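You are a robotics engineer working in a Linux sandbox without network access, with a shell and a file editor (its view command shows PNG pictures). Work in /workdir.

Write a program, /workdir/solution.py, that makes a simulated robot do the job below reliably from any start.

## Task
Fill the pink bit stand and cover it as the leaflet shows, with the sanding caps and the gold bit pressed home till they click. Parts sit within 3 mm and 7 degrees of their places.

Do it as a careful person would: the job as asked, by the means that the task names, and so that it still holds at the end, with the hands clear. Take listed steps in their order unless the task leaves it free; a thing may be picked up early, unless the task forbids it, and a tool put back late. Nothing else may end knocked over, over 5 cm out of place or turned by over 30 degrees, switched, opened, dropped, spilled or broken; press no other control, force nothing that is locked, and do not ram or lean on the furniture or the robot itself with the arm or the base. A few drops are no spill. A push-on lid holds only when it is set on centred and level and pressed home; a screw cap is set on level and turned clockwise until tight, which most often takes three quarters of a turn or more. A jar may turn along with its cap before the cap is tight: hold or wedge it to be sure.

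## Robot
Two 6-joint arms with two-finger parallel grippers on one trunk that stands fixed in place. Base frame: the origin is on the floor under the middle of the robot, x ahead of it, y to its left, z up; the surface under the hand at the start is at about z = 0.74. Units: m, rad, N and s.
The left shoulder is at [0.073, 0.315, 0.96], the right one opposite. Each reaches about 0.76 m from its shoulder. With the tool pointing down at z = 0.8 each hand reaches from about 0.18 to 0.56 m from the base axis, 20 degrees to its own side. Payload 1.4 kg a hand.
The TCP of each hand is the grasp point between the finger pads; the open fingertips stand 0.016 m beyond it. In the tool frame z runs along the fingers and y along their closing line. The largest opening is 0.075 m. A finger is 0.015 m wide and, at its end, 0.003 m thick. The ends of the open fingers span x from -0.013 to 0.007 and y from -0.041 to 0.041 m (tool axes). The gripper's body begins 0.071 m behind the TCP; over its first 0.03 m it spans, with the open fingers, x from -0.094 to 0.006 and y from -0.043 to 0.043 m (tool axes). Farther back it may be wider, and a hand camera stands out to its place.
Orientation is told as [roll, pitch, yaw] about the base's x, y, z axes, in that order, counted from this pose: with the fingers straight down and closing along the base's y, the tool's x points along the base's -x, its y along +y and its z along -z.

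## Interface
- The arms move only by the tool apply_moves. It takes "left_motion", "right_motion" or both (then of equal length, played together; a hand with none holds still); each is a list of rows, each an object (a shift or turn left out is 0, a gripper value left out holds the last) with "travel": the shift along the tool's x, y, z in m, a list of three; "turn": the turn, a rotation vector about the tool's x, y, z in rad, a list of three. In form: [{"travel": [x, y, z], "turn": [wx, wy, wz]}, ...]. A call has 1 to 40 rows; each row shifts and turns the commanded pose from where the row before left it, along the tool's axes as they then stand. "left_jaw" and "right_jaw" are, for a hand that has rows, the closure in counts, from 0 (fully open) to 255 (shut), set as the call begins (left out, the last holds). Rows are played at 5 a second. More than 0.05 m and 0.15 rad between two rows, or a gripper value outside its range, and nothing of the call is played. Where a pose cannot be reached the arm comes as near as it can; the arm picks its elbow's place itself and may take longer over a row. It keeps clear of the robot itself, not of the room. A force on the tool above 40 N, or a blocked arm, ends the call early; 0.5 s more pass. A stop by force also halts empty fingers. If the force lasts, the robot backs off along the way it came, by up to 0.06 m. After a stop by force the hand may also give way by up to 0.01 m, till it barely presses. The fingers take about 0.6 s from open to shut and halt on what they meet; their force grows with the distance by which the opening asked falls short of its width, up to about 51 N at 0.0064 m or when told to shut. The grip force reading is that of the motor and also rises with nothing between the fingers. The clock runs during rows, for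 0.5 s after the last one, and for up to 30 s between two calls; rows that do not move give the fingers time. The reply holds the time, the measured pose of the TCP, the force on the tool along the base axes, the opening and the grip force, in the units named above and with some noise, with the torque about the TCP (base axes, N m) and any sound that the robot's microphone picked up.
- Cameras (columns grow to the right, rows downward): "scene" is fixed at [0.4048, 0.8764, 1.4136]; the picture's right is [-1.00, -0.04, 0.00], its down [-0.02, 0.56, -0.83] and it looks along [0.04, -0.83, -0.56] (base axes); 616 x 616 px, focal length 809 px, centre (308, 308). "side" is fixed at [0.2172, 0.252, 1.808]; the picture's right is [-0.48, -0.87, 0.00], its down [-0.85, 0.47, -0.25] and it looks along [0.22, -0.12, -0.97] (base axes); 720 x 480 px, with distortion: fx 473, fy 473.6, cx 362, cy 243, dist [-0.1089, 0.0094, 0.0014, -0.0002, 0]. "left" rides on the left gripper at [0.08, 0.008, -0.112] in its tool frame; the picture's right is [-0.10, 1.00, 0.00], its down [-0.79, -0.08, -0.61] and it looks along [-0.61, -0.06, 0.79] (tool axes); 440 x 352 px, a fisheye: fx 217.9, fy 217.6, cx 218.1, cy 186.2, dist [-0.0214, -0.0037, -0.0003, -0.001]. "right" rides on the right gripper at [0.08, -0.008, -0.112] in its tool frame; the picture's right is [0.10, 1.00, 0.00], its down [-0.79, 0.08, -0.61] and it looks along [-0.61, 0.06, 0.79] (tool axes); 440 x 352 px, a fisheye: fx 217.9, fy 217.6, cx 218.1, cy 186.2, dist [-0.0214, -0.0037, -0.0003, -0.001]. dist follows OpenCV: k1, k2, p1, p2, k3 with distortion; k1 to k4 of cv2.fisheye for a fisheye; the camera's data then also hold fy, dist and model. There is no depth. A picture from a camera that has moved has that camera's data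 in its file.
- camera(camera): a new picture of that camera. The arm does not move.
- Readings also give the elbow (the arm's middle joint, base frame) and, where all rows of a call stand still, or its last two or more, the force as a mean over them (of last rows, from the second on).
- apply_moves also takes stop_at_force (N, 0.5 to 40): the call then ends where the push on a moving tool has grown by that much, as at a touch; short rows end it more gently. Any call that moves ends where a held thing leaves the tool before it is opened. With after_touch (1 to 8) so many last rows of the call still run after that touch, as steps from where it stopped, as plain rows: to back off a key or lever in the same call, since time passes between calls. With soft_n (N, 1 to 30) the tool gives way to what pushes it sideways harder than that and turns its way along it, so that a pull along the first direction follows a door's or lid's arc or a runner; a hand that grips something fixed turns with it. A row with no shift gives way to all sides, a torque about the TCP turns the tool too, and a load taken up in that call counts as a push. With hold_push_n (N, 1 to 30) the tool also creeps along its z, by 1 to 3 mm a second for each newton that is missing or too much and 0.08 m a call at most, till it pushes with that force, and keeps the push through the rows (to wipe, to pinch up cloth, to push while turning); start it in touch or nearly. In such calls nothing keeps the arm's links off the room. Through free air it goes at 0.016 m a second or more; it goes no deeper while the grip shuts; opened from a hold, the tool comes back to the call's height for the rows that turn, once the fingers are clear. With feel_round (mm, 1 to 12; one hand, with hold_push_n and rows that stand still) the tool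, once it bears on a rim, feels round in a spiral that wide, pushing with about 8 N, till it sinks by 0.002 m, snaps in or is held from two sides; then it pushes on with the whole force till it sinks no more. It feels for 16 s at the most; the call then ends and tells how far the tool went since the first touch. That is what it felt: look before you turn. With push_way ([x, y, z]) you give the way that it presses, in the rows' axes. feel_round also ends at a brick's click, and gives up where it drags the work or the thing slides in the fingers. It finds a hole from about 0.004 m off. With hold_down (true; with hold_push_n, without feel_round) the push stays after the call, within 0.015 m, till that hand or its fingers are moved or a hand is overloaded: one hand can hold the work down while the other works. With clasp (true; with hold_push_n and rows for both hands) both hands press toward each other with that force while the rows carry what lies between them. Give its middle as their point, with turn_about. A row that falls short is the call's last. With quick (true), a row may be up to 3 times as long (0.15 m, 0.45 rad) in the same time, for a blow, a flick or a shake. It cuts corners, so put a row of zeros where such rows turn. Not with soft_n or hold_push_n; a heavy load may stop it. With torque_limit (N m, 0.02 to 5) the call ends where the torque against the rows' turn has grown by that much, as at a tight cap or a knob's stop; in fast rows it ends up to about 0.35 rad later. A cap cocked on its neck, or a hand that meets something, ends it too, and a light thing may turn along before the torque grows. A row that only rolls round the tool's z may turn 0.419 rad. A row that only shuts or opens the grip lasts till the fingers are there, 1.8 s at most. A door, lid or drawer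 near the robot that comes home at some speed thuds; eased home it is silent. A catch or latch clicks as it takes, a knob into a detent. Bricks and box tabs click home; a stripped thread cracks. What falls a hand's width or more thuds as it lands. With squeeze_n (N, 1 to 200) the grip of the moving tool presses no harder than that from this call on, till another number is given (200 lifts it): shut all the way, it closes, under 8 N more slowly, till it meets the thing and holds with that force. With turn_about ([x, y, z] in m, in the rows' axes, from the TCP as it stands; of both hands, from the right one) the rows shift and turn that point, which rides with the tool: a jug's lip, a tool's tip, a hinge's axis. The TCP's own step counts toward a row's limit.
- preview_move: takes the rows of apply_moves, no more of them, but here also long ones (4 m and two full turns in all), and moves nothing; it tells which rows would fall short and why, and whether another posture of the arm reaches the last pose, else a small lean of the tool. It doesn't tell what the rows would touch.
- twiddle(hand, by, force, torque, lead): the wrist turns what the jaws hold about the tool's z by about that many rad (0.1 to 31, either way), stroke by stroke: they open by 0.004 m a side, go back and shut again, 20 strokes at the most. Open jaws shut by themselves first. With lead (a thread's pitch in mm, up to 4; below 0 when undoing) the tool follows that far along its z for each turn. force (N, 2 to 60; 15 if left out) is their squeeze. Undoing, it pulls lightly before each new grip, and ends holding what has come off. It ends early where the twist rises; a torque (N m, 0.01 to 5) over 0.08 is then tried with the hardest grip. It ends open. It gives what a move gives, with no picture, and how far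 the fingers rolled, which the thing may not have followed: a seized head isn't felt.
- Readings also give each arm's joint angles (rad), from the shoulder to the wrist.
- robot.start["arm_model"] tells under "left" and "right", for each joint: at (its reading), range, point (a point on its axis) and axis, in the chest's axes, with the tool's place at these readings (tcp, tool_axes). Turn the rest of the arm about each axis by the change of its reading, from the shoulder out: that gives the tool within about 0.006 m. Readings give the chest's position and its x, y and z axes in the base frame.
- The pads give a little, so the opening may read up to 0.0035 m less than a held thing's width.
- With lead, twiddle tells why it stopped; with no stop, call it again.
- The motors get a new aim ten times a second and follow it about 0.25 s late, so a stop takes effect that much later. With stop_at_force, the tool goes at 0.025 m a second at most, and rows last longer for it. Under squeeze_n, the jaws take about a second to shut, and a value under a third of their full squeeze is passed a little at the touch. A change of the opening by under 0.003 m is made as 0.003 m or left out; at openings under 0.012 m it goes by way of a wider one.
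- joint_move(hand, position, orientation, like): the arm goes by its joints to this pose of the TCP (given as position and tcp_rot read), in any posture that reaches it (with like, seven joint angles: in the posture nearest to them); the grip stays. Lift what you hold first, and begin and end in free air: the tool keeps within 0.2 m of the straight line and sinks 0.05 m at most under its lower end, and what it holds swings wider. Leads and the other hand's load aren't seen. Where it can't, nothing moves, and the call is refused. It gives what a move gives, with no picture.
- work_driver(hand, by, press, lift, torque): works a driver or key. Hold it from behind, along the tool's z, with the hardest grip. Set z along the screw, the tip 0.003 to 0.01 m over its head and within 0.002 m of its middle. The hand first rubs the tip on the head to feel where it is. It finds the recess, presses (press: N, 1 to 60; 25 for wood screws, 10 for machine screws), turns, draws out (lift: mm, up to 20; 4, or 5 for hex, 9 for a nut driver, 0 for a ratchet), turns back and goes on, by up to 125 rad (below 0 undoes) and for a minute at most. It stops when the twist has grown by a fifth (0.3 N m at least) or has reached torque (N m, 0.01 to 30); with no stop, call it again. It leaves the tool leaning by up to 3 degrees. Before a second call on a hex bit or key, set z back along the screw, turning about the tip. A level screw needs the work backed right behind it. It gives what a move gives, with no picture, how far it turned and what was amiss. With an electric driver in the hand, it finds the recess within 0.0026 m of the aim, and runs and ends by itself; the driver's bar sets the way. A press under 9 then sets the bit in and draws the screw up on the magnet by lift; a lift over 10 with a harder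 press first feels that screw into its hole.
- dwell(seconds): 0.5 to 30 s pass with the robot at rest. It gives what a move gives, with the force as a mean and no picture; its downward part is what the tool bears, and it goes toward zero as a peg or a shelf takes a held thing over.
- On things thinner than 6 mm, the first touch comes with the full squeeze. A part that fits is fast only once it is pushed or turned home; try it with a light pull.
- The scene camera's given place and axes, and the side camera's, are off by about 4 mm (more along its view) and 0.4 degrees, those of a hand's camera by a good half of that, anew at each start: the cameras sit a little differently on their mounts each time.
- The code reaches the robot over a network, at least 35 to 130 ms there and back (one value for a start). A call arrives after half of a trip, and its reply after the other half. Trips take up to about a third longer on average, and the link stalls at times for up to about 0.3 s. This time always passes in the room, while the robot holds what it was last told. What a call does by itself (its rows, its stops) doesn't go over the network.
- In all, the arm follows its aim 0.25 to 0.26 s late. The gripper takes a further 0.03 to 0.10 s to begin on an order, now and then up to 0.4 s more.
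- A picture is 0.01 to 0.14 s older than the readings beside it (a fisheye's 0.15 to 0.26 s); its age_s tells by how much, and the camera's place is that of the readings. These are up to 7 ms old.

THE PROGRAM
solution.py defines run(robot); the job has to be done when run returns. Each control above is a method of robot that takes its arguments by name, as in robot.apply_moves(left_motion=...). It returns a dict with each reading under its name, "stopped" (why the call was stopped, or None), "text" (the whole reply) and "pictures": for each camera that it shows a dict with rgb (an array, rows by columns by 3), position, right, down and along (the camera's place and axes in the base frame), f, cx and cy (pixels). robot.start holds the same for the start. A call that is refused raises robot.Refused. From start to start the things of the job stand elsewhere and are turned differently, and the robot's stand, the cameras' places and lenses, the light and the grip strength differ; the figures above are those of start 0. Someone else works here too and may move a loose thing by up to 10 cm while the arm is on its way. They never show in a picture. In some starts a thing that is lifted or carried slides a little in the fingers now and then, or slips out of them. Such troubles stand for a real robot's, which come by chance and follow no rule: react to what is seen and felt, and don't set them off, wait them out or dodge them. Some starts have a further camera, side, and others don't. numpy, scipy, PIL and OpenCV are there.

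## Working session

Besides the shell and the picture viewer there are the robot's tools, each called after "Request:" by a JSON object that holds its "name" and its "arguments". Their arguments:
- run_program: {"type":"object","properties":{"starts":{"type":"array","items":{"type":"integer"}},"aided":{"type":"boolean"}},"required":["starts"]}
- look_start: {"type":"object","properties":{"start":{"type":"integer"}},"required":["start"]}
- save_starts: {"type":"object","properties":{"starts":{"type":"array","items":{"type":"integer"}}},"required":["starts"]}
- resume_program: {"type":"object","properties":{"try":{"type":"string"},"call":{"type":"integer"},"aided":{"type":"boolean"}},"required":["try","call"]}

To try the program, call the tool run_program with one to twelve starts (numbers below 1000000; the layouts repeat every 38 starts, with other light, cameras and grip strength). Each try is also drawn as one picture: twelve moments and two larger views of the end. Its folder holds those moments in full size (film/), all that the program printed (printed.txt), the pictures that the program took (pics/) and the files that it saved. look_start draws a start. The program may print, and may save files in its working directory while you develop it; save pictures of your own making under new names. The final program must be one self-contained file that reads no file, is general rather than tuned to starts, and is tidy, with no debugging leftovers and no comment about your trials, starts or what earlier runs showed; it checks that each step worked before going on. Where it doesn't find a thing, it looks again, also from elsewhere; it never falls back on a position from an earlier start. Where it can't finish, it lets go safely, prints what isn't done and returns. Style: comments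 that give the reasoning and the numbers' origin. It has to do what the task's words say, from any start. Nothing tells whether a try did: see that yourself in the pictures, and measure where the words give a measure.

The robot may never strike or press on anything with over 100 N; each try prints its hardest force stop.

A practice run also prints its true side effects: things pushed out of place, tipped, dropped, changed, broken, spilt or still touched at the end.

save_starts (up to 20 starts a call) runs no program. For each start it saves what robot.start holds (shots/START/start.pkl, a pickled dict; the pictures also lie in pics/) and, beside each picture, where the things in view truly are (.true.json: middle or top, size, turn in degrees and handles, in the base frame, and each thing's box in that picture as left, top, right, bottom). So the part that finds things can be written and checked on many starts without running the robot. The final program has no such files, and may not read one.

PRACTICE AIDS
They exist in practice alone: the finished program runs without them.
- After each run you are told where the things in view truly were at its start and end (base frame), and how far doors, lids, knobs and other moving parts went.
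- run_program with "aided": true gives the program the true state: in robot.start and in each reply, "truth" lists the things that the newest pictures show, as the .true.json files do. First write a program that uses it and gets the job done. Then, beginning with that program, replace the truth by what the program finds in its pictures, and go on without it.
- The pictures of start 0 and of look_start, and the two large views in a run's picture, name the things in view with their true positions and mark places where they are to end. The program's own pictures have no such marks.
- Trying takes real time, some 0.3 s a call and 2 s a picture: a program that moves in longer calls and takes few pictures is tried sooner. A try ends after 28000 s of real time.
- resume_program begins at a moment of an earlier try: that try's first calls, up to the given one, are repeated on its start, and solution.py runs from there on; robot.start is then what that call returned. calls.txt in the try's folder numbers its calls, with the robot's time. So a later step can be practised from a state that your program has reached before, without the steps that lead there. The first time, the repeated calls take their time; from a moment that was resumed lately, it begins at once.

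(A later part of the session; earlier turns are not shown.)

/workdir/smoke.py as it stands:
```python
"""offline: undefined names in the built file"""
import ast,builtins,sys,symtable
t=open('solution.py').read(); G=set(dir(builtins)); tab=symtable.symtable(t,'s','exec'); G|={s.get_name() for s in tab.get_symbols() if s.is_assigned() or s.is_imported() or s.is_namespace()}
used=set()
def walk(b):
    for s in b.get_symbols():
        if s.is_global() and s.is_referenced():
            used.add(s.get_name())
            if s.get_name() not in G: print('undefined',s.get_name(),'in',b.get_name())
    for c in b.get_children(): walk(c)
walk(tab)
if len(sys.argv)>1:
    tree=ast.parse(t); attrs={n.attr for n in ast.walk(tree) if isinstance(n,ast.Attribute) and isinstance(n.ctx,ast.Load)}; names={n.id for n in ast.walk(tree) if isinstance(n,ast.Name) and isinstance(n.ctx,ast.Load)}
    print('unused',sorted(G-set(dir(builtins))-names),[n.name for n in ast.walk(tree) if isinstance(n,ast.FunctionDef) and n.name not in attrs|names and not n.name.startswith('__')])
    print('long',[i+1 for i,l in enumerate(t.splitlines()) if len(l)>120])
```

```bash
cd /workdir && f() { awk -v a="$2" -v b="$3" 'index($0,"===== "a){f=1} index($0,"===== "b){f=0} f' runs/$1/log.txt | grep -v "tray share\|^  press" | cut -c1-${4:-200}; }; f 044_start14 "medium cap 1" "large cap 1" | grep -v "look l";  f 044_start14 "small cap 3" "purple 1" | grep -v "^poke" | head -120
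```

```text
===== medium cap 1 t 1434.4
  fit small cap m0.54 [451, 196, 750] [0.61, -0.79, 0.0] err [-1.4  0.6 -0.5] tilt 90
  fit medium cap m0.64 [432, 233, 755] [0.0, 0.0, 1.0] err [-1.2  0.6  0.2] tilt 0
  fit large cap m0.58 [390, 262, 748] [-0.41, -0.91, -0.0] 
options [(np.float64(0.02), 'medium cap', True)]
take medium cap left risk 0.02 slant -0 w 12.6 open 29 z [-0.0, -0.0, -1.0] foot [-2.1  0.  21.9] h [11.6]
recheck 0.5 1.0 [-0.  -0.4  0. ] ['tray', 'stand']
miss [-0.3 -0.   0.1] push 0.5
  [v205 down l  call 698]
width 12.0 planned 12.6
  [v206 gauge r  call 705]
  gauge medium cap 0.4 foot shift [2.5 0.  2.2] swing 19
  gauge large cap 0.44 foot shift [ 3.2 -0.   1.8] swing 0
  [v207 gauge r  call 709]
  gauge medium cap 0.29 foot shift [ -4.7  -0.  -14.7] swing -156
  gauge large cap 0.57 foot shift [ 3.1 -0.   1.7] swing 0
goal risk 0.01 slant 0
poke [ 1.  -0.2] [1.  0.2] [-2.1 -1. ] depth 5.3 lag 4.5 push 7.5 
poke [ 1.  -0.8] [ 0.7 -0.4] [-1.  -1.6] depth 5.1 lag 4.6 push 4.8 
poke [ 2.3 -0.5] [ 1.8 -1.8] [ 0.7 -1.5] depth 5.2 lag 4.5 push 5.5 
poke [2.3 0.1] [ 2.2 -0.6] [-0.1  0.2] depth 5.3 lag 4.5 push 7.3 
poke [2.3 0.8] [2.4 0.7] [-0.5  0.2] depth 5.1 lag 4.6 push 6.8 
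poke [1.  1.4] [1.2 1.1] [-0.   0.6] depth 4.5 lag 3.0 push 3.6 
poke [ 3.2 -0.5] [ 3.1 -0.1] [2.2 0. ] depth 4.5 lag 3.0 push 3.8 
poke [0.3 2.1] [0.7 3. ] [-0.6  1.5] depth 5.0 lag 4.7 push 5.1 
poke [ 0.3 -2.1] [ 0.5 -2.7] [-1.3 -1.8] depth 4.9 lag 2.6 push 6.1 
poke [ 3.2 -1.5] [ 3.3 -1. ] [ 0.9 -0.2] depth 5.5 lag 4.3 push 3.6 
poke [2.6 1.8] [3.  1.5] [2.3 1. ] depth 4.8 lag 2.7 push 5.1 
poke [-2.   0.5] [-1.4  0.6] [-3.7 -0.1] depth 5.8 lag 3.9 push 6.9 
again
  [v213 gauge r  call 819]
  gauge medium cap 0.81 foot shift [-1.2  0.   0.2] swing 8
  gauge large cap 0.38 foot shift [-0.  0. -0.] swing -2
goal risk 0.0 slant 8
poke [ 1.  -0.2] [ 1.3 -0.2] [ 0.5 -0.9] depth 10.1 lag 1.9 push 2.8 
seat medium cap 0.56 0.58 2.54 [0.5 1.9 6.9] 8
   << 850 ['heard: snap'] None
seat medium cap 0.61 0.63 2.55 [ 1.8  1.3 -1.1] 9
===== small cap 1 t 1660.4
  fit small cap m0.62 [452, 196, 750] [0.65, -0.76, -0.01] err [-1.1  0.7 -0.5] tilt 90
options [(np.float64(0.65), 'small cap', True), (np.float64(0.26), 'small cap', False)]
take small cap right risk 0.16 slant 169 w 14.6 open 29 z [0.58, 0.49, -0.65] foot [ 4.2  7.3 13.6] h [7.1]
  [v224 look r t call 865]
recheck 0.46 1.0 [ 0.4 -0.8  0. ] ['tray']
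miss [-0.2 -0.   0.5] push 1.0
  [v225 down r  call 871]
width 14.3 planned 14.6
lay small cap right risk 0.06 slant 169 w 14.6 open 21 z [-0.01, 0.0, -1.0] foot [ 4.2  7.3 13.6] h [3.2]
  [v226 look r s call 876]
===== small cap 2 t 1716.9
  [v227 look r  call 887]
  [v228 look r s call 889]
  [v229 look r  call 891]
  fit small cap m0.46 [352, -350, 749] [-0.36, 0.45, 0.82] err [ 5.4 -3.9  3.7] tilt 90
options [(np.float64(0.03), 'small cap', True)]
take small cap right risk 0.03 slant -10 w 9.6 open 29 z [0.26, -0.33, -0.9] foot [-1.7  0.  20. ] h [2.9]
  [v230 look r  call 893]
recheck 0.4 1.0 [-1.6  0.8  0. ] []
miss [-0.5 -0.3 -0.3] push 0.5
  [v231 down r  call 899]
width 14.8 planned 9.6
!!!!! SETBACK the fingers did not close on the small cap
===== small cap 3 t 1839.4
  [v245 look r  call 955]
  [v246 look r  call 957]
  [v247 look r  call 959]
  [v248 look l ts call 962]
  [v249 look l t call 964]
  fit small cap m0.30 [349, -344, 756] [0.17, 0.99, 0.0] err [ 1.9  1.4 11.2] tilt 90
options [(np.float64(0.06), 'small cap', True)]
take small cap right risk 0.06 slant 53 w 9.6 open 28 z [-0.08, -0.6, -0.8] foot [10.5  0.  16.4] h [7.]
  [v250 look r  call 967]
recheck 0.02 1.0 [-0.8 -0.   0. ] []
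!!!!! SETBACK the small cap is no longer where it was
===== small cap 4 t 1882.7
  [v251 look r t call 970]
  [v252 look r  call 972]
  [v253 look r  call 974]
  fit small cap m0.33 [346, -347, 747] [0.0, 0.0, 1.0] err [-1.8 -2.1  2.3] tilt 90
options [(np.float64(0.02), 'small cap', True)]
take small cap right risk 0.02 slant -0 w 9.6 open 32 z [-0.0, -0.0, -1.0] foot [-1.2  0.  20. ] h [4.]
  [v254 look r  call 976]
recheck 0.34 1.0 [-0.  -0.8  0. ] []
miss [ 0.2 -0.2  0.5] push 3.0
  [v255 down r  call 979]
width 15.0 planned 9.6
!!!!! SETBACK the fingers did not close on the small cap
===== small cap 5 t 1911.5
  [v256 look r  call 984]
  [v257 look r  call 986]
  [v258 look r  call 988]
  [v259 look l t call 991]
  [v260 look l ts call 993]
  fit small cap m0.32 [347, -343, 750] [0.0, 0.0, 1.0] err [-0.5 -0.6  5.4] tilt 90
options [(np.float64(0.02), 'small cap', True)]
take small cap right risk 0.02 slant 2 w 9.6 open 34 z [-0.01, -0.04, -1.0] foot [-0.4  0.  20. ] h [6.8]
  [v261 look r  call 996]
recheck 0.63 1.0 [2.4 0.8 0. ] []
miss [-0.1 -0.4 -0.2] push 0.6
  [v262 down r  call 1002]
width 0.1 planned 9.6
!!!!! SETBACK the fingers did not close on the small cap
===== small cap 6 t 1965.3
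  [v263 look r  call 1007]
  [v264 look r  call 1009]
  [v265 look r t call 1011]
  fit small cap m0.30 [363, -348, 749] [-0.56, 0.22, 0.8] err [ 8.5 -4.8  3.7] tilt 90
options [(np.float64(0.04), 'small cap', True)]
take small cap right risk 0.04 slant -6 w 9.6 open 29 z [0.48, -0.19, -0.85] foot [-0.5  0.  20. ] h [2.6]
  [v266 look r s call 1013]
recheck 0.32 1.0 [1.6 0.8 0. ] ['stand']
miss [ 0.5  0.2 -0.3] push 16.1
  [v267 down r  call 1018]
width 14.6 planned 9.6
!!!!! SETBACK the fingers did not close on the small cap
===== small cap 7 t 1996.7
  [v268 look r  call 1023]
  [v269 look r  call 1025]
  [v270 look r  call 1027]
  [v271 look l ts call 1030]
  [v272 look l t call 1032]
  fit small cap m0.33 [360, -349, 747] [0.0, 0.0, 1.0] err [ 4.6 -3.4  2.3] tilt 90
options [(np.float64(0.03), 'small cap', True)]
take small cap right risk 0.03 slant 10 w 9.6 open 27 z [0.06, 0.17, -0.98] foot [ 1.2  0.  20.1] h [3.1]
  [v273 look r  call 1035]
recheck 0.59 1.0 [0.8 0.4 0. ] []
miss [-0.   0.1  0.2] push 0.8
  [v274 down r  call 1043]
width 8.9 planned 9.6
  [v275 gauge l  call 1050]
  gauge small cap 0.65 foot shift [-1.6 -0.  -0.8] swing 14
goal risk 0.0 slant 24
  [v276 look r s call 1052]
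  [v277 look r s call 1054]
  [v278 look r s call 1080]
  [v279 look r s call 1104]
  [v280 look r s call 1131]
again
  [v281 gauge l  call 1161]
  gauge small cap 0.48 foot shift [ 0.3  0.  -0.1] swing 6
  [v282 gauge l  call 1165]
  gauge small cap 0.43 foot shift [ 0.3  0.  -0.1] swing 7
  [v283 gauge l  call 1169]
  gauge small cap 0.52 foot shift [-0.1  0.  -0. ] swing 3
goal risk 0.0 slant 27
  [v284 look r s call 1171]
  [v285 look r s call 1173]
  [v286 look r s call 1194]
  [v287 look r s call 1220]
  [v288 look r s call 1245]
again
!!!!! SETBACK the small cap did not go in
lay small cap right risk 0.11 slant 27 w 9.9 open 16 z [-0.11, -0.61, -0.79] foot [-0.6 -0.  19.3] h [3.4]
  [v289 look r  call 1271]
===== small cap 8 t 2324.2
  [v290 look r s call 1278]
  [v291 look r  call 1280]
  [v292 look r  call 1282]
  fit small cap m0.37 [354, -404, 752] [-0.23, -0.37, 0.9] err [ 2.6 -4.3  6.6] tilt 90
options [(np.float64(0.02), 'small cap', True)]
take small cap right risk 0.02 slant -2 w 9.6 open 31 z [0.24, 0.41, -0.88] foot [-1.6  0.  20. ] h [5.5]
  [v293 look r  call 1284]
recheck 0.6 1.0 [-0.4  0.4  0. ] []
miss [-0.  -0.1  0.5] push 1.8
  [v294 down r  call 1287]
width 8.9 planned 9.6
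  [v295 gauge l  call 1294]
  gauge small cap 0.56 foot shift [ 4.5 -0.   1.5] swing 44
goal risk 0.0 slant 41
  [v296 look r s call 1296]
  [v297 look r s call 1298]
  [v298 look r s call 1308]
  [v299 look r  call 1310]
seat small cap 0.37 0.4 2.56 [-1.9 -0.2  8. ] 6
  [v300 look r s call 1312]
  [v301 look r s call 1327]
  [v302 look r s call 1329]
seat small cap 0.41 0.42 2.6 [0.1 0.5 1.1] 2
  [v303 look r s call 1331]
   << 1340 ['heard: snap'] None
  [v304 look r s call 1344]
  [v305 look r s call 1346]
```

```bash
cd /workdir; ls; wc -l src/*; python smoke.py
```

```text
__pycache__
big1.py
big2.py
big3.py
big4.py
body1.py
body2.py
body3.py
brief.sh
build.py
cache_fit1.pkl
cache_fit10.pkl
cache_fit14.pkl
cache_fit18.pkl
cache_fit2.pkl
cache_fit23.pkl
cache_fit25.pkl
cache_fit3.pkl
cache_fit31.pkl
cache_fit37.pkl
cache_fit4.pkl
cache_fit5.pkl
cache_fit6.pkl
cache_fit8.pkl
cache_pk1.pkl
cache_pk2.pkl
cache_pk3.pkl
cache_pk4.pkl
cal1.py
cal10.py
cal2.py
cal3.py
cal4.py
cal5.py
cal6.py
cal7.py
cal8.py
cal9.py
cal_0.pkl
cal_38.pkl
cal_76.pkl
cal_all.pkl
cal_arm.pkl
cal_f.pkl
col1.py
coll_list.pkl
coll_list.py
colors0.py
common.py
cov1.py
cov2.py
crop.py
cv1.py
cv2m.py
cv3.py
cv4.py
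cv5.py
d3.sh
det1.py
det2.py
det3.py
dev.py
dev2.py
devkit.py
devrig.py
dv.py
dv2.py
dv3.py
ed.py
exp_a.py
exp_b.py
exp_c.py
exp_common.py
exp_d.py
exp_e.py
exp_f.py
exp_g.py
feas.py
fing.py
fing2.py
fing3.py
fing4.py
ga1.py
ga2.py
ga3.py
ga4.py
ga5.py
ga6.py
ga7.py
geo1.py
geo2.py
gv.py
h_plan_grid.bak
hard1.py
ho1.py
hp1.py
hp2.py
hp3.py
kin.py
lf1.py
lv.py
mont.py
mos.py
mos2.py
o1.txt
o2.txt
off.py
ov1.py
own_left.pkl
own_right.pkl
pics
pin1.py
pin2.py
plan1.py
plan2.py
prev.pkl
prof.py
rd1.py
reach1.py
reach2.py
rep1.py
rep2.py
rp.py
runs
se1.pkl
se1.py
se2.py
se3.pkl
se3.py
se4.py
shots
show.sh
smoke.py
solution.py
src
start0
stat1.py
stat2.py
stuck1.py
sv.py
t_det.py
t_ga.py
t_phys.py
t_pin.py
t_ud.py
t_way.py
tscene.py
view
views_left.pkl
zoom.py
      0 src/__pycache__
    260 src/a_base.py
    166 src/b_arm.py
    312 src/c_marks.py
    185 src/d_track.py
    100 src/e_room.py
    238 src/f_rig.py
    339 src/g_parts.py
    241 src/h_plan.py
    109 src/i_gauge.py
    319 src/j_scene.py
    606 src/k_job.py
   2875 totalwc: src/__pycache__: Is a directory
```

```bash
cd /workdir; cat src/k_job.py
```

```text
from j_scene import *


# ---------------------------------------------------------------- the job

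SIZES = ("small", "medium", "large")
STEPS = [("orange", "blue", "green"), ("yellow", "pink", "white"), tuple(size + " mandrel" for size in SIZES),
         tuple(size + " cap" for size in SIZES), ("purple", "red"), ("cover",), ("handpiece",), ("gold",)]
ATTEMPTS = 9                       # for each thing; laying it out to take it anew uses one up
PINCH = np.array([0, 0, 0.012])    # the point of the tool that has to be exact in a grasp
EMPTY = 0.5 * MM                   # shut jaws read 0.1 mm, and 1 mm on a shank
PIN_RISK = 0.5                     # beyond this the tray is better not held down at all
COVER_SEAT = UP * STAND_BOXES[0].high[2]
CUP_FLOOR = np.array([*CUP[:2], STAND_BOXES[0].high[2]])
COLLET = CUP_FLOOR + UP * make_parts()["handpiece"].length


class Socket:
    """A place in the stand's frame for a part's foot. The foot meets it at the mouth, is surely in from
    one depth on, is let go at another and comes to rest at a third. play scales the search for it."""

    def __init__(self, mouth, sure, let_go, rest, play=MM):
        self.mouth, self.sure, self.let_go, self.play = mouth, sure, let_go, play
        self.seat = frame(None, mouth - UP * rest)


class Job:
    def __init__(self, robot):
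        self.rig = Rig(robot)
        self.scene = Scene(self.rig)
        self.tracker, self.parts = self.rig.tracker, self.scene.parts
        self.done, self.doubts = set(), []
        self.tried = {name: [] for step in STEPS for name in step}      # grasps, so that the next differs
        self.bias = dict.fromkeys(HANDS, np.array([-0.5 * MM, 0]))       # where holes have turned out to be
        self.collet = COLLET               # the handpiece's top, in the stand's frame
        self.part = self.grip = None       # what is held, and how
        self.pinning = None                # the hand that holds the tray down
        self.cover_seat = None             # the one of its two like places that the held cover is to take

    def stand(self):
        return self.tracker.body("stand")

    def socket(self, part):
        """The holes have a cone from 1 mm over the block's top to 1 mm under it. A cap comes to rest on
        its mandrel's collar, and the mandrel tapers for its top 4 mm."""
        if part.name in HOLES:
            return Socket(HOLES[part.name] + UP * MM, 6.5 * MM, 11 * MM, HOLE_DEPTH + MM)
        if part.is_cap:
            mandrel = self.parts[part.name.replace("cap", "mandrel")]
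            shaft = mandrel.length - mandrel.profile[0, 0]
            top = HOLES[mandrel.name] + UP * (mandrel.length - HOLE_DEPTH)
            return Socket(top, 6 * MM, min(shaft - 2.5 * MM, 12 * MM), shaft, 1.3 * MM)
        if part.name == "handpiece":
            depth = CUP[2] - CUP_FLOOR[2]
            return Socket(CUP, 30 * MM, depth - MM, depth, 1.6 * MM)
        return Socket(self.collet, 6.5 * MM, 11 * MM, HOLE_DEPTH)

    def goal(self, part):
        """The part's frame when it is let go, and the loose things to keep clear of then."""
        socket = self.socket(part)
        below = self.parts.get(part.name.replace("cap", "mandrel"))
        return self.stand() @ frame(None, socket.mouth - UP * socket.let_go), self.scene.loose(part, below)

    def onward(self, part):
        goal, loose = self.goal(part)
        return {hand: goal_risks(self.rig.arms[hand], part, goal, self.scene.fixed(), loose) for hand in HANDS}

    # ------------------------------------------------------------ taking and laying down

    def wedged(self, part):
        """Whether a bit sticks in the tray's block beside the holes, or has withstood a plain pull."""
        foot, neck = carry(inverse(self.tracker.body("tray")), [part.point(0), part.point(HOLE_DEPTH)])
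        astray = norm((TRAY_HOLES - neck)[:, :2]).min() > 2 * MM or self.tried[part.name]
        return bool(part.is_bit and part.axis[2] > 0.6 and TRAY_BOXES[1].distance(foot) < 0.5 * MM and astray)

    def plan(self, part, onward=None, ignored=()):
        """At a wedged bit the nearer hand pulls, as one at full stretch is too soft, and the other holds
        the tray down if there is room for it."""
        arms, fixed, loose = self.rig.arms, self.scene.fixed(), self.scene.loose(*ignored)
        near, far = sorted(HANDS, key=lambda hand: norm(part.centre - SHOULDER[hand]))
        wedged = self.wedged(part)

        def grasp(hand, loose):
            later = onward and onward[hand]
            return best_grasp(arms[hand], hand, part, later, fixed, loose, self.tried[part.name], wedged)

        plan = grasp(near, loose)
        if not wedged:
            in_reach = norm(part.centre - SHOULDER[far]) < 0.8
            return min(plan, grasp(far, loose) if in_reach else Plan(), key=lambda plan: plan.risk)
        pin = best_pin(arms[far], far, self.tracker.body("tray"), part, fixed, loose)
        if pin.risk < PIN_RISK:
            holder = arm_balls(arms[far], arms[far].angles(pin.pose)) + (0, 0, 0, 4 * MM)
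            beside = grasp(near, Room([], [loose.balls, holder]))
            if pin.risk + beside.risk - plan.risk < PIN_RISK:
                beside.pin, plan = pin, beside
        plan.wedged = True
        return plan

    def choose(self, part):
        """The least risky next move: take the part to its goal, lay it out, or lay out one that is in
        its way. Returns the part to take, the grasp, and whether it is for the goal."""
        direct = self.plan(part, self.onward(part))
        options = [(direct.risk, part, direct, True)]
        if direct.risk > 0.17 and part.name != "handpiece":
            aside = self.plan(part)
            options.append((aside.risk + 0.1, part, aside, False))
        for other in self.parts.values():
            if (min(o[0] for o in options) > 0.3 and other is not part and other.centre is not None
                    and other.name not in self.scene.seats and norm(other.centre - part.centre) < 0.05):
                first = self.plan(other)
                options.append((first.risk + self.plan(part, None, [other]).risk + 0.1, other, first, False))
        DEV.log("options", [(round(o[0], 2), o[1].name, o[3]) for o in options])  #DEV
        risk, *choice = min(options, key=lambda option: option[0])
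        if risk > 1:
            raise Setback("no way to take the " + part.name)
        return choice

    def hold(self, part, grip):
        self.part, self.grip = part, grip
        self.scene.loads[grip.hand] = part.balls(grip.held)

    def drop(self):
        """The hand no longer has its load; it will be looked for from under the fingers on."""
        hand = self.grip.hand
        if self.part and self.part.centre is None:
            self.part.lose(np.r_[self.rig.pose(hand)[:2, 3], TABLE + 0.01])
        self.scene.loads[hand], self.part, self.grip = NO_LOAD, None, None

    def descend(self, hand, origin, goal):
        """Come down on a place from over it; the last stretch is short, so that it is straight. Returns
        by how much the place is missed."""
        for height, tries in ((0.012, 3), (0, 2)):
            self.rig.bring(hand, origin, goal + UP * height)
            miss = self.rig.settle(hand, origin, goal + UP * height, tries=tries)
        return norm(miss)

    def pin_tray(self, pin):
        rig, scene, tray = self.rig, self.scene, self.tracker.body("tray")
        scene.stow(OTHER[pin.hand])
        rig.travel(pin.hand, shifted(pin.pose, UP * 0.04), scene.room(), jaw=0)
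        scene.look(pin.hand)
        if not alike(tray, self.tracker.body("tray")):
            raise Setback("the tray is no longer where it was")
        self.pinning = pin.hand
        self.descend(pin.hand, THUMB, carry(pin.pose, THUMB))
        self.press(pin.hand, THUMB, 16, rig.clicks, 5 * MM)

    def unpin(self):
        """The hand that holds the tray leaves last, as it lies under the other."""
        hand, self.pinning = self.pinning, None
        if hand:
            self.scene.stow(OTHER[hand])
            for _ in range(2):                 # the first stage mostly unbends the arm
                self.rig.rise(hand, 0.025)

    def draw_out(self, hand):
        """A wedged shank withstands a jerk, in which the head only slides in the fingers, but it yields to
        a steady pull of 10 N by some 0.1 mm a second. The hand's camera tells how far the tray comes along;
        the first 2 mm of that are the arm's flexing. A tray that is not held down lifts at about 3 N."""
        rig, stuck = self.rig, 10 * MM
        tray, seen = self.scene.sight_tray(hand, self.tracker.body("tray"))
        start = carry(rig.pose(hand), PINCH)
        spot = carry(inverse(tray), start)
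        for _ in range(220):
            lift = (carry(tray, spot) - start)[2]
            drawn = (carry(rig.pose(hand), PINCH) - start)[2] - lift
            DEV.draw(self, lift, drawn, tray)  #DEV
            step = min((7 if self.pinning else 3.5 * seen) * MM - lift, (rig.push(hand) + 13) * 0.5 * MM, 2.5 * MM)
            if step < 1.5 * MM and drawn > HOLE_DEPTH + 7 * MM:        # the head has crept in the fingers
                break
            if step < 1.5 * MM or rig.push(hand) < -6:
                stuck = max(drawn, stuck)
            if drawn > min(stuck + 10 * MM, 36 * MM):
                return
            rig.move(hand, UP * max(step, -2 * MM), hold=38)
            self.still_held()
            tray, seen = self.scene.sight_tray(hand, tray)
        raise Setback("the pull does not free the " + self.part.name)

    def take(self, part, plan):
        rig, scene, hand, height = self.rig, self.scene, plan.hand, way_down(part)[-1]
        DEV.plan("take", part, plan)  #DEV
        self.tried[part.name].append(plan.pose)
        scene.stow(OTHER[hand])
        if plan.pin: DEV.log("pin", plan.pin.risk, (carry(plan.pin.pose, THUMB) - part.centre) / MM, plan.pin.pose[:3, 2])  #DEV
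        if plan.pin:
            self.pin_tray(plan.pin)
        rig.travel(hand, shifted(plan.pose, UP * height), scene.room(), jaw=plan.opening)
        shift = scene.recheck(part, hand)
        miss = self.descend(hand, PINCH, carry(plan.pose, PINCH) + shift)
        DEV.log("miss", (carry(plan.pose, PINCH) + shift - carry(rig.pose(hand), PINCH)) / MM, "push", rig.push(hand))  #DEV
        DEV.snap(hand, "down", scene)  #DEV
        self.tracker.loosen("tray", TOUCHED * (6 if plan.wedged else 1))
        if miss > 4 * MM:                      # in free air it is under 2.5 mm
            raise Setback("the fingers do not get round the " + part.name)
        width = rig.grasp(hand, 25 if part.is_cap else 200)
        DEV.log("width", width / MM, "planned", round(plan.width / MM, 1))  #DEV
        if not EMPTY < width < plan.width + 5 * MM:
            if width <= EMPTY:
                scene.ghosts.append(part.centre)
            rig.jaws(hand, plan.opening)
            raise Setback("the fingers did not close on the " + part.name)
        way = part.axis if part.is_bit and part.axis[2] > 0.8 else UP         # out of its hole
        part.lose(part.centre)
        self.hold(part, plan)
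        if not plan.wedged:
            rig.move(hand, way * 0.5 * height, 0.01)
        elif not attempt(self.draw_out, hand):
            rig.jaws(hand, plan.opening)
            self.drop()
            raise Setback("the " + part.name + " has to be taken anew")
        rig.rise(hand, 0.6 * height)
        self.unpin()
        self.still_held()

    def still_held(self):
        if self.rig.opening(self.grip.hand) < EMPTY:
            raise Setback("it slipped out of the fingers")

    def lay_out(self):
        """Put the held part on the bare end of the table, pointing the way that suits its goal."""
        rig, scene, part, grip = self.rig, self.scene, self.part, self.grip
        later = {hand: risks[SLANTS.searchsorted(54 * DEG)] for hand, risks in self.onward(part).items()}
        plan, lying = best_lay(rig.arms, grip, part, later, scene.fixed(), scene.loose())
        DEV.plan("lay", part, plan)  #DEV
        if lying is None:
            raise Setback("nowhere to lay the " + part.name)
        scene.stow(OTHER[grip.hand])
        rig.travel(grip.hand, shifted(plan.pose, UP * 0.035), scene.room(), scene.loads[grip.hand])
        scene.look(grip.hand)
        self.descend(grip.hand, PINCH, carry(plan.pose, PINCH))
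        rig.jaws(grip.hand, max(plan.opening, rig.opening(grip.hand) + LET_GO))
        rig.rise(grip.hand, 0.045)
        if rig.grasp(grip.hand, 25) > EMPTY:
            raise Setback("the " + part.name + " has stayed between the fingers")
        part.put(lying)
        self.tried[part.name].clear()
        self.drop()

    def measure(self):
        """Show the held part to the other hand. It may turn out to be another size than it was taken for."""
        rig, scene, grip, hand = self.rig, self.scene, self.grip, self.grip.hand
        scene.stow(OTHER[hand])
        width = rig.opening(hand) + MM
        kin = [p for p in self.parts.values() if p.colour == self.part.colour and p.name not in self.scene.seats]
        kin = [p for p in kin if np.abs(2 * p.radii - width).min() < 1.5 * MM] or [self.part]
        for showing, looking in gauge_poses(rig.arms, hand, Room(scene.boxes(), [scene.balls()])):
            rig.travel(hand, showing, scene.room(), scene.loads[hand])
            rig.travel(OTHER[hand], looking, scene.room(), jaw=0.004)
            picture = rig.picture(OTHER[hand])
            scene.stow(OTHER[hand])
            self.still_held()
            view = side_view(picture, rig.pose(hand), width)
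            if not view: DEV.save(picture, "nofingers", width=width, hand=hand)  #DEV
            fits = [(*gauge(view, part, grip.held), part) for part in kin if view]
            share, held, part = max(fits, key=lambda f: f[0] + 0.05 * (f[2] is self.part), default=(0, None, None))
            DEV.gauge(view, fits, grip, width)  #DEV
            if share > 0.5:
                break
        if share <= 0.5:
            raise Setback("how the " + self.part.name + " is held is not to be seen")
        if part is not self.part:
            self.part.centre, self.part.axis = part.centre, part.axis
            part.lose(None)
        grip.held, grip.width, part.gauged = held, width, True
        self.hold(part, grip)

    # ------------------------------------------------------------ putting in

    def sink(self, hand, origin, level, depths):
        """Lower a point of the tool to depths under a level, stage by stage, until it is stopped: it then
        lags behind the command, by about a millimetre for 2.5 N. Returns the depth reached and the lag."""
        rig = self.rig
        free, asked = rig.push(hand), level - carry(rig.pose(hand), origin)[2]
        for depth in depths:
            rig.move(hand, -UP * (depth - asked), 0.004)
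            asked, reached = depth, level - carry(rig.pose(hand), origin)[2]
            if asked - reached > (1.3 * MM if rig.push(hand) > free + 4.5 else 4 * MM):
< truncated lines 280-329 >
... it may seem to sink by 0.6 mm for each newton, but not by more."""
        rig = self.rig
        spot = carry(rig.pose(hand), origin)
        for _ in range(30):
            moved = carry(rig.pose(hand), origin) - spot
            if rig.clicks > clicks or rig.push(hand) > most or norm(moved[:2]) > 6 * MM:
                break
            if -moved[2] > 12 * MM + 0.6 * MM * max(rig.push(hand), 0):
                return False
            rig.move(hand, -0.9 * moved * (1, 1, 0) - UP * step)
            DEV.log("  press", (carry(rig.pose(hand), origin) - spot) / MM, rig.push(hand), rig.clicks - clicks)  #DEV
        return True

    def ease(self, hand, aim):
        """Take the command back to where it was before a push, so that the tool leaves along its way in."""
        rig = self.rig
        rig.follow(hand, rig.straight(hand, rig.pose(hand), shifted(rig.pose(hand), aim[:3, 3] - rig.aim[hand][:3, 3])), 0.01)

    def thumb(self, hand, top, most, clicks):
        """Press on a point with the shut fingertips, as upright as the arm can hold them there."""
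        rig, scene = self.rig, self.scene
        azimuth, tilt = (a.ravel() for a in np.meshgrid(bearing(hand, top) + np.arange(-90, 91, 15) * DEG, SLANTS))
        poses = placed(tool_axes(azimuth, tilt), top, THUMB)
        under = Room([], [scene.balls()[norm((scene.balls()[:, :3] - top)[:, :2]) > 6 * MM]])
        risks = pose_risks(rig.arms[hand], poses, 0, scene.fixed(), under, (0, 0.02)) + 0.15 * tilt ** 2
        rig.travel(hand, shifted(poses[risks.argmin()], UP * 0.02), scene.room(), jaw=0)
        before = self.stand()
        scene.look(hand, scene.marks)
        top = carry(self.stand() @ inverse(before), top)
        rig.bring(hand, THUMB, top + UP * 4 * MM)
        rig.settle(hand, THUMB, top + UP * 2.5 * MM)
        unloaded = rig.aim[hand]
        self.press(hand, THUMB, most, clicks)
        self.ease(hand, unloaded)
        rig.rise(hand, 0.03)

    def over_goal(self):
        """Carry the held part to just over its goal. The stand is looked at first from where nothing in
        it can be hit, as it may have been moved."""
        rig, scene, part, grip, hand = self.rig, self.scene, self.part, self.grip, self.grip.hand
        for _ in range(3):
            stand, (goal, loose) = self.stand(), self.goal(part)
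            poses, risks = goal_plan(rig.arms[hand], goal, grip.held, grip.width, scene.fixed(), loose, way_down(part))
            DEV.log("goal risk", risks.min().round(2), "slant", round(slant_of(grip.held) / DEG))  #DEV
            if risks.min() > 0.4:
                raise Setback("the " + part.name + " cannot be put in as it is held")
            over = shifted(poses[risks.argmin()], UP * (self.socket(part).let_go + 0.04))
            rig.travel(hand, over, scene.room(), scene.loads[hand])
            self.still_held()
            if not self.watch_goal():
                scene.find_landmark("stand", OTHER[hand])
                scene.stow(OTHER[hand])
            if alike(stand, self.stand()):
                return rig.bring(hand, grip.held[:3, 3], carry(self.stand(), self.socket(part).mouth) + UP * 0.012)
        raise Setback("the stand does not stay put")

    def put_in(self, clicks):
        """Take the held part to its place and let it go there. If it does not go in, it may have moved
        in the fingers, so it is measured again. The handpiece mirrors the room and cannot be measured."""
        rig, hand = self.rig, self.grip.hand
        for _ in range(2):
            if self.part.name != "handpiece":
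                self.measure()
            part, grip = self.part, self.grip
            if part.name == "gold":
                self.find_top(OTHER[hand])
                self.scene.stow(OTHER[hand])
            self.over_goal()
            if self.thread() and (part.name != "gold" or self.press(hand, grip.held[:3, 3], 30, clicks)):
                rig.jaws(hand, grip.width + LET_GO)
                part.put(self.stand() @ self.socket(part).seat)
                self.drop()
                rig.rise(hand, way_down(part)[-1])
                return part
            DEV.log("again")  #DEV
            rig.rise(hand, way_down(part)[-1] + 0.015)
        raise Setback("the " + self.part.name + " did not go in")

    def confirm(self, part, hand, clicks):
        """See that a part sits in its place, and press it home if it has to click or is stuck high."""
        scene, seat = self.scene, self.socket(part).seat
        if part.name == "handpiece":
            scene.seats[part.name] = seat
            return self.find_top()
        within = 4 * MM
        if part.name == "gold":                    # it leans to and fro with the handpiece
            seat, within = frame(None, (*CUP[:2], seat[2, 3])), 11 * MM
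        must_click = part.is_cap or part.name == "gold"
        for most in (22, 34, 34, 0):
            errors = (scene.seat_error(part, seat, scene.scan(part.centre, count, CLOSE, scene.marks, hand, 45 * DEG), within)
                      for count in (2, 4))
            error = next((error for error in errors if error is not None), None)
            if error is None:
                raise Setback("the " + part.name + " is not in its place")
            home = self.rig.clicks > clicks if must_click else error[2] < 2.5 * MM
            if home or not most:
                break
            top = carry(self.stand() @ seat, UP * part.length) + error * (1 if part.name == "gold" else (0.5, 0.5, 1))
            self.thumb(hand, top, most if must_click else 8, clicks)
        scene.seats[part.name] = seat
        if not home:
            self.doubts.append("the " + part.name + " is in its place, but not surely home")

    def find_top(self, hand="right"):
        """The handpiece has some play in its cup, so its collet has to be looked for."""
        top = self.scene.locate_collet("stand", COLLET, hand)
        self.collet = carry(inverse(self.stand()), top)

    def install(self, part):
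        """One attempt to get a part into its place."""
        if part.name == "handpiece":
            top = self.scene.locate_collet("plate", HOLDER + UP * part.length)
            part.put(frame(None, top - UP * part.length))
        else:
            self.scene.locate(part)
        part, plan, for_goal = self.choose(part)
        self.take(part, plan)
        if not for_goal:
            return self.lay_out()
        clicks = self.rig.clicks
        part = self.put_in(clicks)
        self.confirm(part, plan.hand, clicks)
        self.done.add(part.name)

    # ------------------------------------------------------------ the cover

    def take_cover(self):
        """Take it by the knob, in a way that also suits one of its two like turns on the stand."""
        rig, scene = self.rig, self.scene
        scene.find_landmark("cover")
        scene.scan(carry(self.tracker.body("cover"), UP * 0.04), 2, (0.2, 0.23), list(LANDMARKS))
        cover, lifts = self.tracker.body("cover"), (0, 0.01, 0.03, 0.12)
        DEV.cover("found", self)  #DEV
        azimuth, tilt, height = (a.ravel() for a in np.meshgrid(SPINS, SLANTS, np.arange(66, 73, 1.5) * MM))
        held = inverse_all(placed(tool_axes(azimuth, tilt), height[:, None] * UP, (0.001, 0, 0.01)))
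        own = Room([COVER_BOX]).clearance(inverse_all(held), 0.04)
        keep = (own > 1.5 * MM) & (own < 3.2 * MM)
        held, poses, fixed = held[keep], cover @ inverse_all(held[keep]), scene.fixed("cover")
        options = []
        for hand in HANDS:
            first = pose_risks(rig.arms[hand], poses, 0.04, fixed, scene.loose(), lifts) + 0.1 * tilt[keep] ** 2
            for turn in (0, np.pi):
                seat = frame(rot(UP * turn), COVER_SEAT)
                goals = self.stand() @ seat @ inverse_all(held)
                risks = first + pose_risks(rig.arms[hand], goals, 0.03, fixed, scene.loose(), (0, 0.08))
                risks += 0.02 * norm(rig.arms[hand].angles(goals, 1) - rig.arms[hand].angles(poses, 1))
                i = risks.argmin()
                options.append((Plan(risks[i], hand, poses[i], 0.04, held[i], 0.018), seat))
        plan, seat = min(options, key=lambda option: option[0].risk)
        DEV.log("cover plan", plan.hand, round(plan.risk, 2), plan.pose[:3, 2].round(2).tolist(), "y in cover", plan.held[1, :3].round(2).tolist())  #DEV
        if plan.risk > 1:
            raise Setback("no way to take the cover")
        scene.stow(OTHER[plan.hand])
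        rig.travel(plan.hand, shifted(plan.pose, UP * 0.04), scene.room(), jaw=plan.opening)
        if "cover" not in scene.look(plan.hand, list(LANDMARKS)).marks or gap(cover, self.tracker.body("cover"))[0] > 0.01:
            raise Setback("the cover is no longer where it was")
        DEV.cover("hover", self)  #DEV
        self.descend(plan.hand, PINCH, carry(self.tracker.body("cover") @ inverse(plan.held), PINCH))
        if abs(rig.grasp(plan.hand, 200) - 0.017) > 3 * MM:
            rig.jaws(plan.hand, plan.opening)
            raise Setback("the fingers did not close on the cover's knob")
        self.grip = plan
        rims = np.concatenate([box_balls(Box(COVER_BOX.low, (*COVER_BOX.high[:2], z)), 0.012) for z in (0, 0.059)])
        scene.loads[plan.hand] = np.c_[carry(plan.held, rims[:, :3]), rims[:, 3]]
        self.cover_seat = seat
        rig.move(plan.hand, UP * 0.02, 0.008)

    def watch_cover(self, both):
        """Measure how the cover is held and where it is, in the same pictures as the stand."""
        grip, hand = self.grip, self.grip.hand
        self.still_held()
        self.tracker.place("cover", self.rig.pose(hand) @ grip.held, IN_HAND)
        views = [self.scene.look(hand, ("stand", "cover"))]
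        if both:
            middle = carry(self.tracker.body("cover"), UP * 0.02)
            views += self.scene.scan(middle, 1, (0.2, 0.23, 0.26), ("stand", "cover"), OTHER[hand], 45 * DEG)
        DEV.cover("watch " + str([v.marks for v in views]), self)  #DEV
        grip.held = inverse(self.rig.pose(hand)) @ self.tracker.body("cover")

    def cover_error(self, seat):
        """How far the cover's lower corners are from their places, at the most: (sideways, up)."""
        corners = COVER_BOX.corners()[::2]
        off = carry(self.tracker.body("cover"), corners) - carry(self.stand() @ seat, corners)
        return norm(off[:, :2]).max(), off[:, 2].max()

    def put_cover(self):
        rig, scene = self.rig, self.scene
        if not self.grip:
            self.take_cover()
        grip, hand, seat, drop = self.grip, self.grip.hand, self.cover_seat, STAND_TOP - COVER_SEAT[2]

        def over(height, aside=0):
            return self.stand() @ frame(None, (0, aside, height)) @ seat @ inverse(grip.held)

        rig.rise(hand, max(TABLE + 0.19 - rig.pose(hand)[2, 3], 0.01))
        self.watch_cover(False)
        rig.travel(hand, over(0.08), scene.room("cover"), scene.loads[hand])
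        self.watch_cover(False)
        rig.align(hand, over(0.06), grip.held[:3, 3])
        self.watch_cover(False)
        # Pictures tell least well how it is rolled about its length, so further tries go to the sides.
        for aside in np.array([0, 0, 1.3, -1.3, 2.4, -2.4]) * MM:
            rig.align(hand, over(drop + 5 * MM, aside), grip.held[:3, 3])
            self.watch_cover(True)
            rig.align(hand, over(drop + 2.5 * MM, aside), grip.held[:3, 3])
            depth, lag = self.sink(hand, grip.held[:3, 3], TABLE + STAND_TOP, np.array([3, 6, 9, 13]) * MM)
            self.watch_cover(True)
            DEV.log("cover depth", depth / MM, lag / MM, np.array(self.cover_error(seat)) / MM)  #DEV
            if self.cover_error(seat)[1] < 8 * MM:         # it is round the block, and can only fall home
                break
            rig.move(hand, UP * (depth + lag + 6 * MM))
        rig.jaws(hand, grip.opening)
        self.drop()
        rig.rise(hand, 0.04)
        self.tracker.place("cover", self.tracker.body("cover"), IN_HAND)
        views = scene.scan(carry(self.stand(), UP * 0.03), 3, (0.2, 0.23), ("stand", "cover"), hand)
        DEV.cover("end " + str([v.marks for v in views]) + str(np.array(self.cover_error(seat)) / MM), self)  #DEV
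        if max(self.cover_error(seat)) > 3.5 * MM or not any("cover" in view.marks for view in views):
            raise Setback("the cover does not sit")
        scene.marks += ("cover",)
        self.done.add("cover")

    # ------------------------------------------------------------ the whole

    def get_clear(self):
        """After a setback: raise the hands, and lay down a part that is still held."""
        rig = self.rig
        if self.grip and rig.opening(self.grip.hand) < EMPTY:
            self.drop()
        for hand in HANDS:
            if rig.pose(hand)[2, 3] < TABLE + 0.1 and hand != self.pinning:
                rig.rise(hand, 0.04)
        self.unpin()
        if self.part:
            self.lay_out()

    def let_go(self):
        """The last resort: lower what is held until it rests on something, and open."""
        if self.grip:
            hand, level = self.grip.hand, self.rig.pose(self.grip.hand)[2, 3]
            attempt(self.sink, hand, np.zeros(3), level, np.arange(0.004, level - TABLE - TIP, 0.004))
            self.rig.jaws(hand, self.rig.opening(hand) + 2 * LET_GO)
            self.drop()
            self.rig.rise(hand, 0.06)

    def ready(self, name):
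        """A cap needs its mandrel, and the gold bit the handpiece."""
        needs = "handpiece" if name == "gold" else name.replace("cap", "mandrel")
        return name not in self.done and (needs == name or needs in self.done)

    def hardship(self, name):
        """Upright parts go first, and those not yet found last: taking one away may bare another."""
        part = self.parts.get(name)
        return 1 if part is None or part.centre is None else 0.5 * (part.axis[2] < 0.8)

    def work(self):
        if not persist(self.scene.survey):
            return
        for step in STEPS:
            spent = dict.fromkeys(step, 0)
            while todo := [name for name in step if self.ready(name) and spent[name] < ATTEMPTS]:
                name = min(todo, key=lambda name: spent[name] // 2 + self.hardship(name))
                spent[name] += 1
                DEV.log("=====", name, spent[name], "t", self.rig.reply["time_s"])  #DEV
                worked = attempt(self.put_cover) if name == "cover" else attempt(self.install, self.parts[name])
                if not worked and not persist(self.get_clear):
                    persist(self.let_go)
            persist(self.let_go)


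def run(robot):
    job = Job(robot)
    DEV.job = job  #DEV
    job.work()
    for hand in HANDS:
        persist(job.scene.stow, hand)
    missing = [name for step in STEPS for name in step if name not in job.done]
    print("Not done: " + ", ".join(missing + job.doubts) if missing or job.doubts else "All is in its place.")
```

```bash
cd /workdir; sed -n 275,335p src/k_job.py
```

```text
        free, asked = rig.push(hand), level - carry(rig.pose(hand), origin)[2]
        for depth in depths:
            rig.move(hand, -UP * (depth - asked), 0.004)
            asked, reached = depth, level - carry(rig.pose(hand), origin)[2]
            if asked - reached > (1.3 * MM if rig.push(hand) > free + 4.5 else 4 * MM):
                break
        return reached, asked - reached

    def watch_goal(self):
        """A picture of the holding hand; returns whether it tells where the goal is. The handpiece
        leans anew whenever it is touched, so its collet is sighted itself."""
        view = self.scene.look(self.grip.hand, self.scene.marks)
        if self.part.name != "gold":
            return bool(view.marks)
        found = find_collet([view], carry(self.stand(), self.collet), 6 * MM)
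        if found is not None:
            self.collet = carry(inverse(self.stand()), found)
        return found is not None

    def thread(self, pokes=12):
        """Feel for a hole with the held part's foot. Each poke that is stopped speaks against the ground
        it touched, and the next goes where the hole is then likeliest. Returns whether it went in."""
        rig, hand, foot = self.rig, self.grip.hand, self.grip.held[:3, 3]
        ahead = unit((rig.pose(hand)[:3, 2] - rig.pose(hand)[:3, 0]) * (1, 1, 0))
        axes = np.array([ahead, cross(UP, ahead)])
        steps = np.arange(-5, 5.1, 0.25)
        spots = grid(steps, steps, 0)[..., :2]
        chance = np.exp(-np.sum((spots / (1.1, 0.9)) ** 2, -1) / 2) + 0.04 * np.exp(-np.sum(spots ** 2, -1) / 12)
        spots = self.bias[hand] + spots * self.socket(self.part).play
        for poke in range(pokes):
            if poke % 3 == 0 or self.part.name == "gold":
                self.watch_goal()
            socket = self.socket(self.part)
            mouth = carry(self.stand(), socket.mouth)
            spot = spots.reshape(-1, 2)[ndimage.gaussian_filter(chance, 2).argmax()]
            rig.bring(hand, foot, mouth + spot @ axes + UP * 3.5 * MM)
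            rig.settle(hand, foot, mouth + spot @ axes + UP * 2.5 * MM, 0.5 * socket.play, 3)
            start = axes @ (carry(rig.pose(hand), foot) - mouth)
            depth, lag = self.sink(hand, foot, mouth[2], np.linspace(3 * MM, socket.let_go, int(socket.let_go / (2.8 * MM)) + 1))
            self.tracker.loosen("stand", TOUCHED / 2)
            end = axes @ (carry(rig.pose(hand), foot) - mouth)
            DEV.log("poke", spot / MM, start / MM, end / MM, "depth", round(depth / MM, 1), "lag", round(lag / MM, 1), "push", rig.push(hand), DEV.truth(self.part, self, carry(rig.pose(hand), foot)))  #DEV
            self.still_held()
            if depth > socket.sure:
                self.bias[hand] = self.bias[hand] + 0.3 * (end - self.bias[hand]) * (MM / socket.play) ** 2
                return True
            for touched in (start, end):
                chance *= 1 - 0.7 * np.exp(-np.sum(((spots - touched) / (0.65 * socket.play)) ** 2, -1) / 2)
            rig.move(hand, UP * (depth + lag + 7 * MM))
        return False

    def press(self, hand, origin, most, clicks, step=2.2 * MM):
        """Push straight down until more than so many clicks have been heard or the force is reached. The
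        soft arm would slide outward under the load, so each step also takes back the drift. Returns
        whether the tool met anything: it may seem to sink by 0.6 mm for each newton, but not by more."""
        rig = self.rig
        spot = carry(rig.pose(hand), origin)
        for _ in range(30):
            moved = carry(rig.pose(hand), origin) - spot
            if rig.clicks > clicks or rig.push(hand) > most or norm(moved[:2]) > 6 * MM:
                break
```

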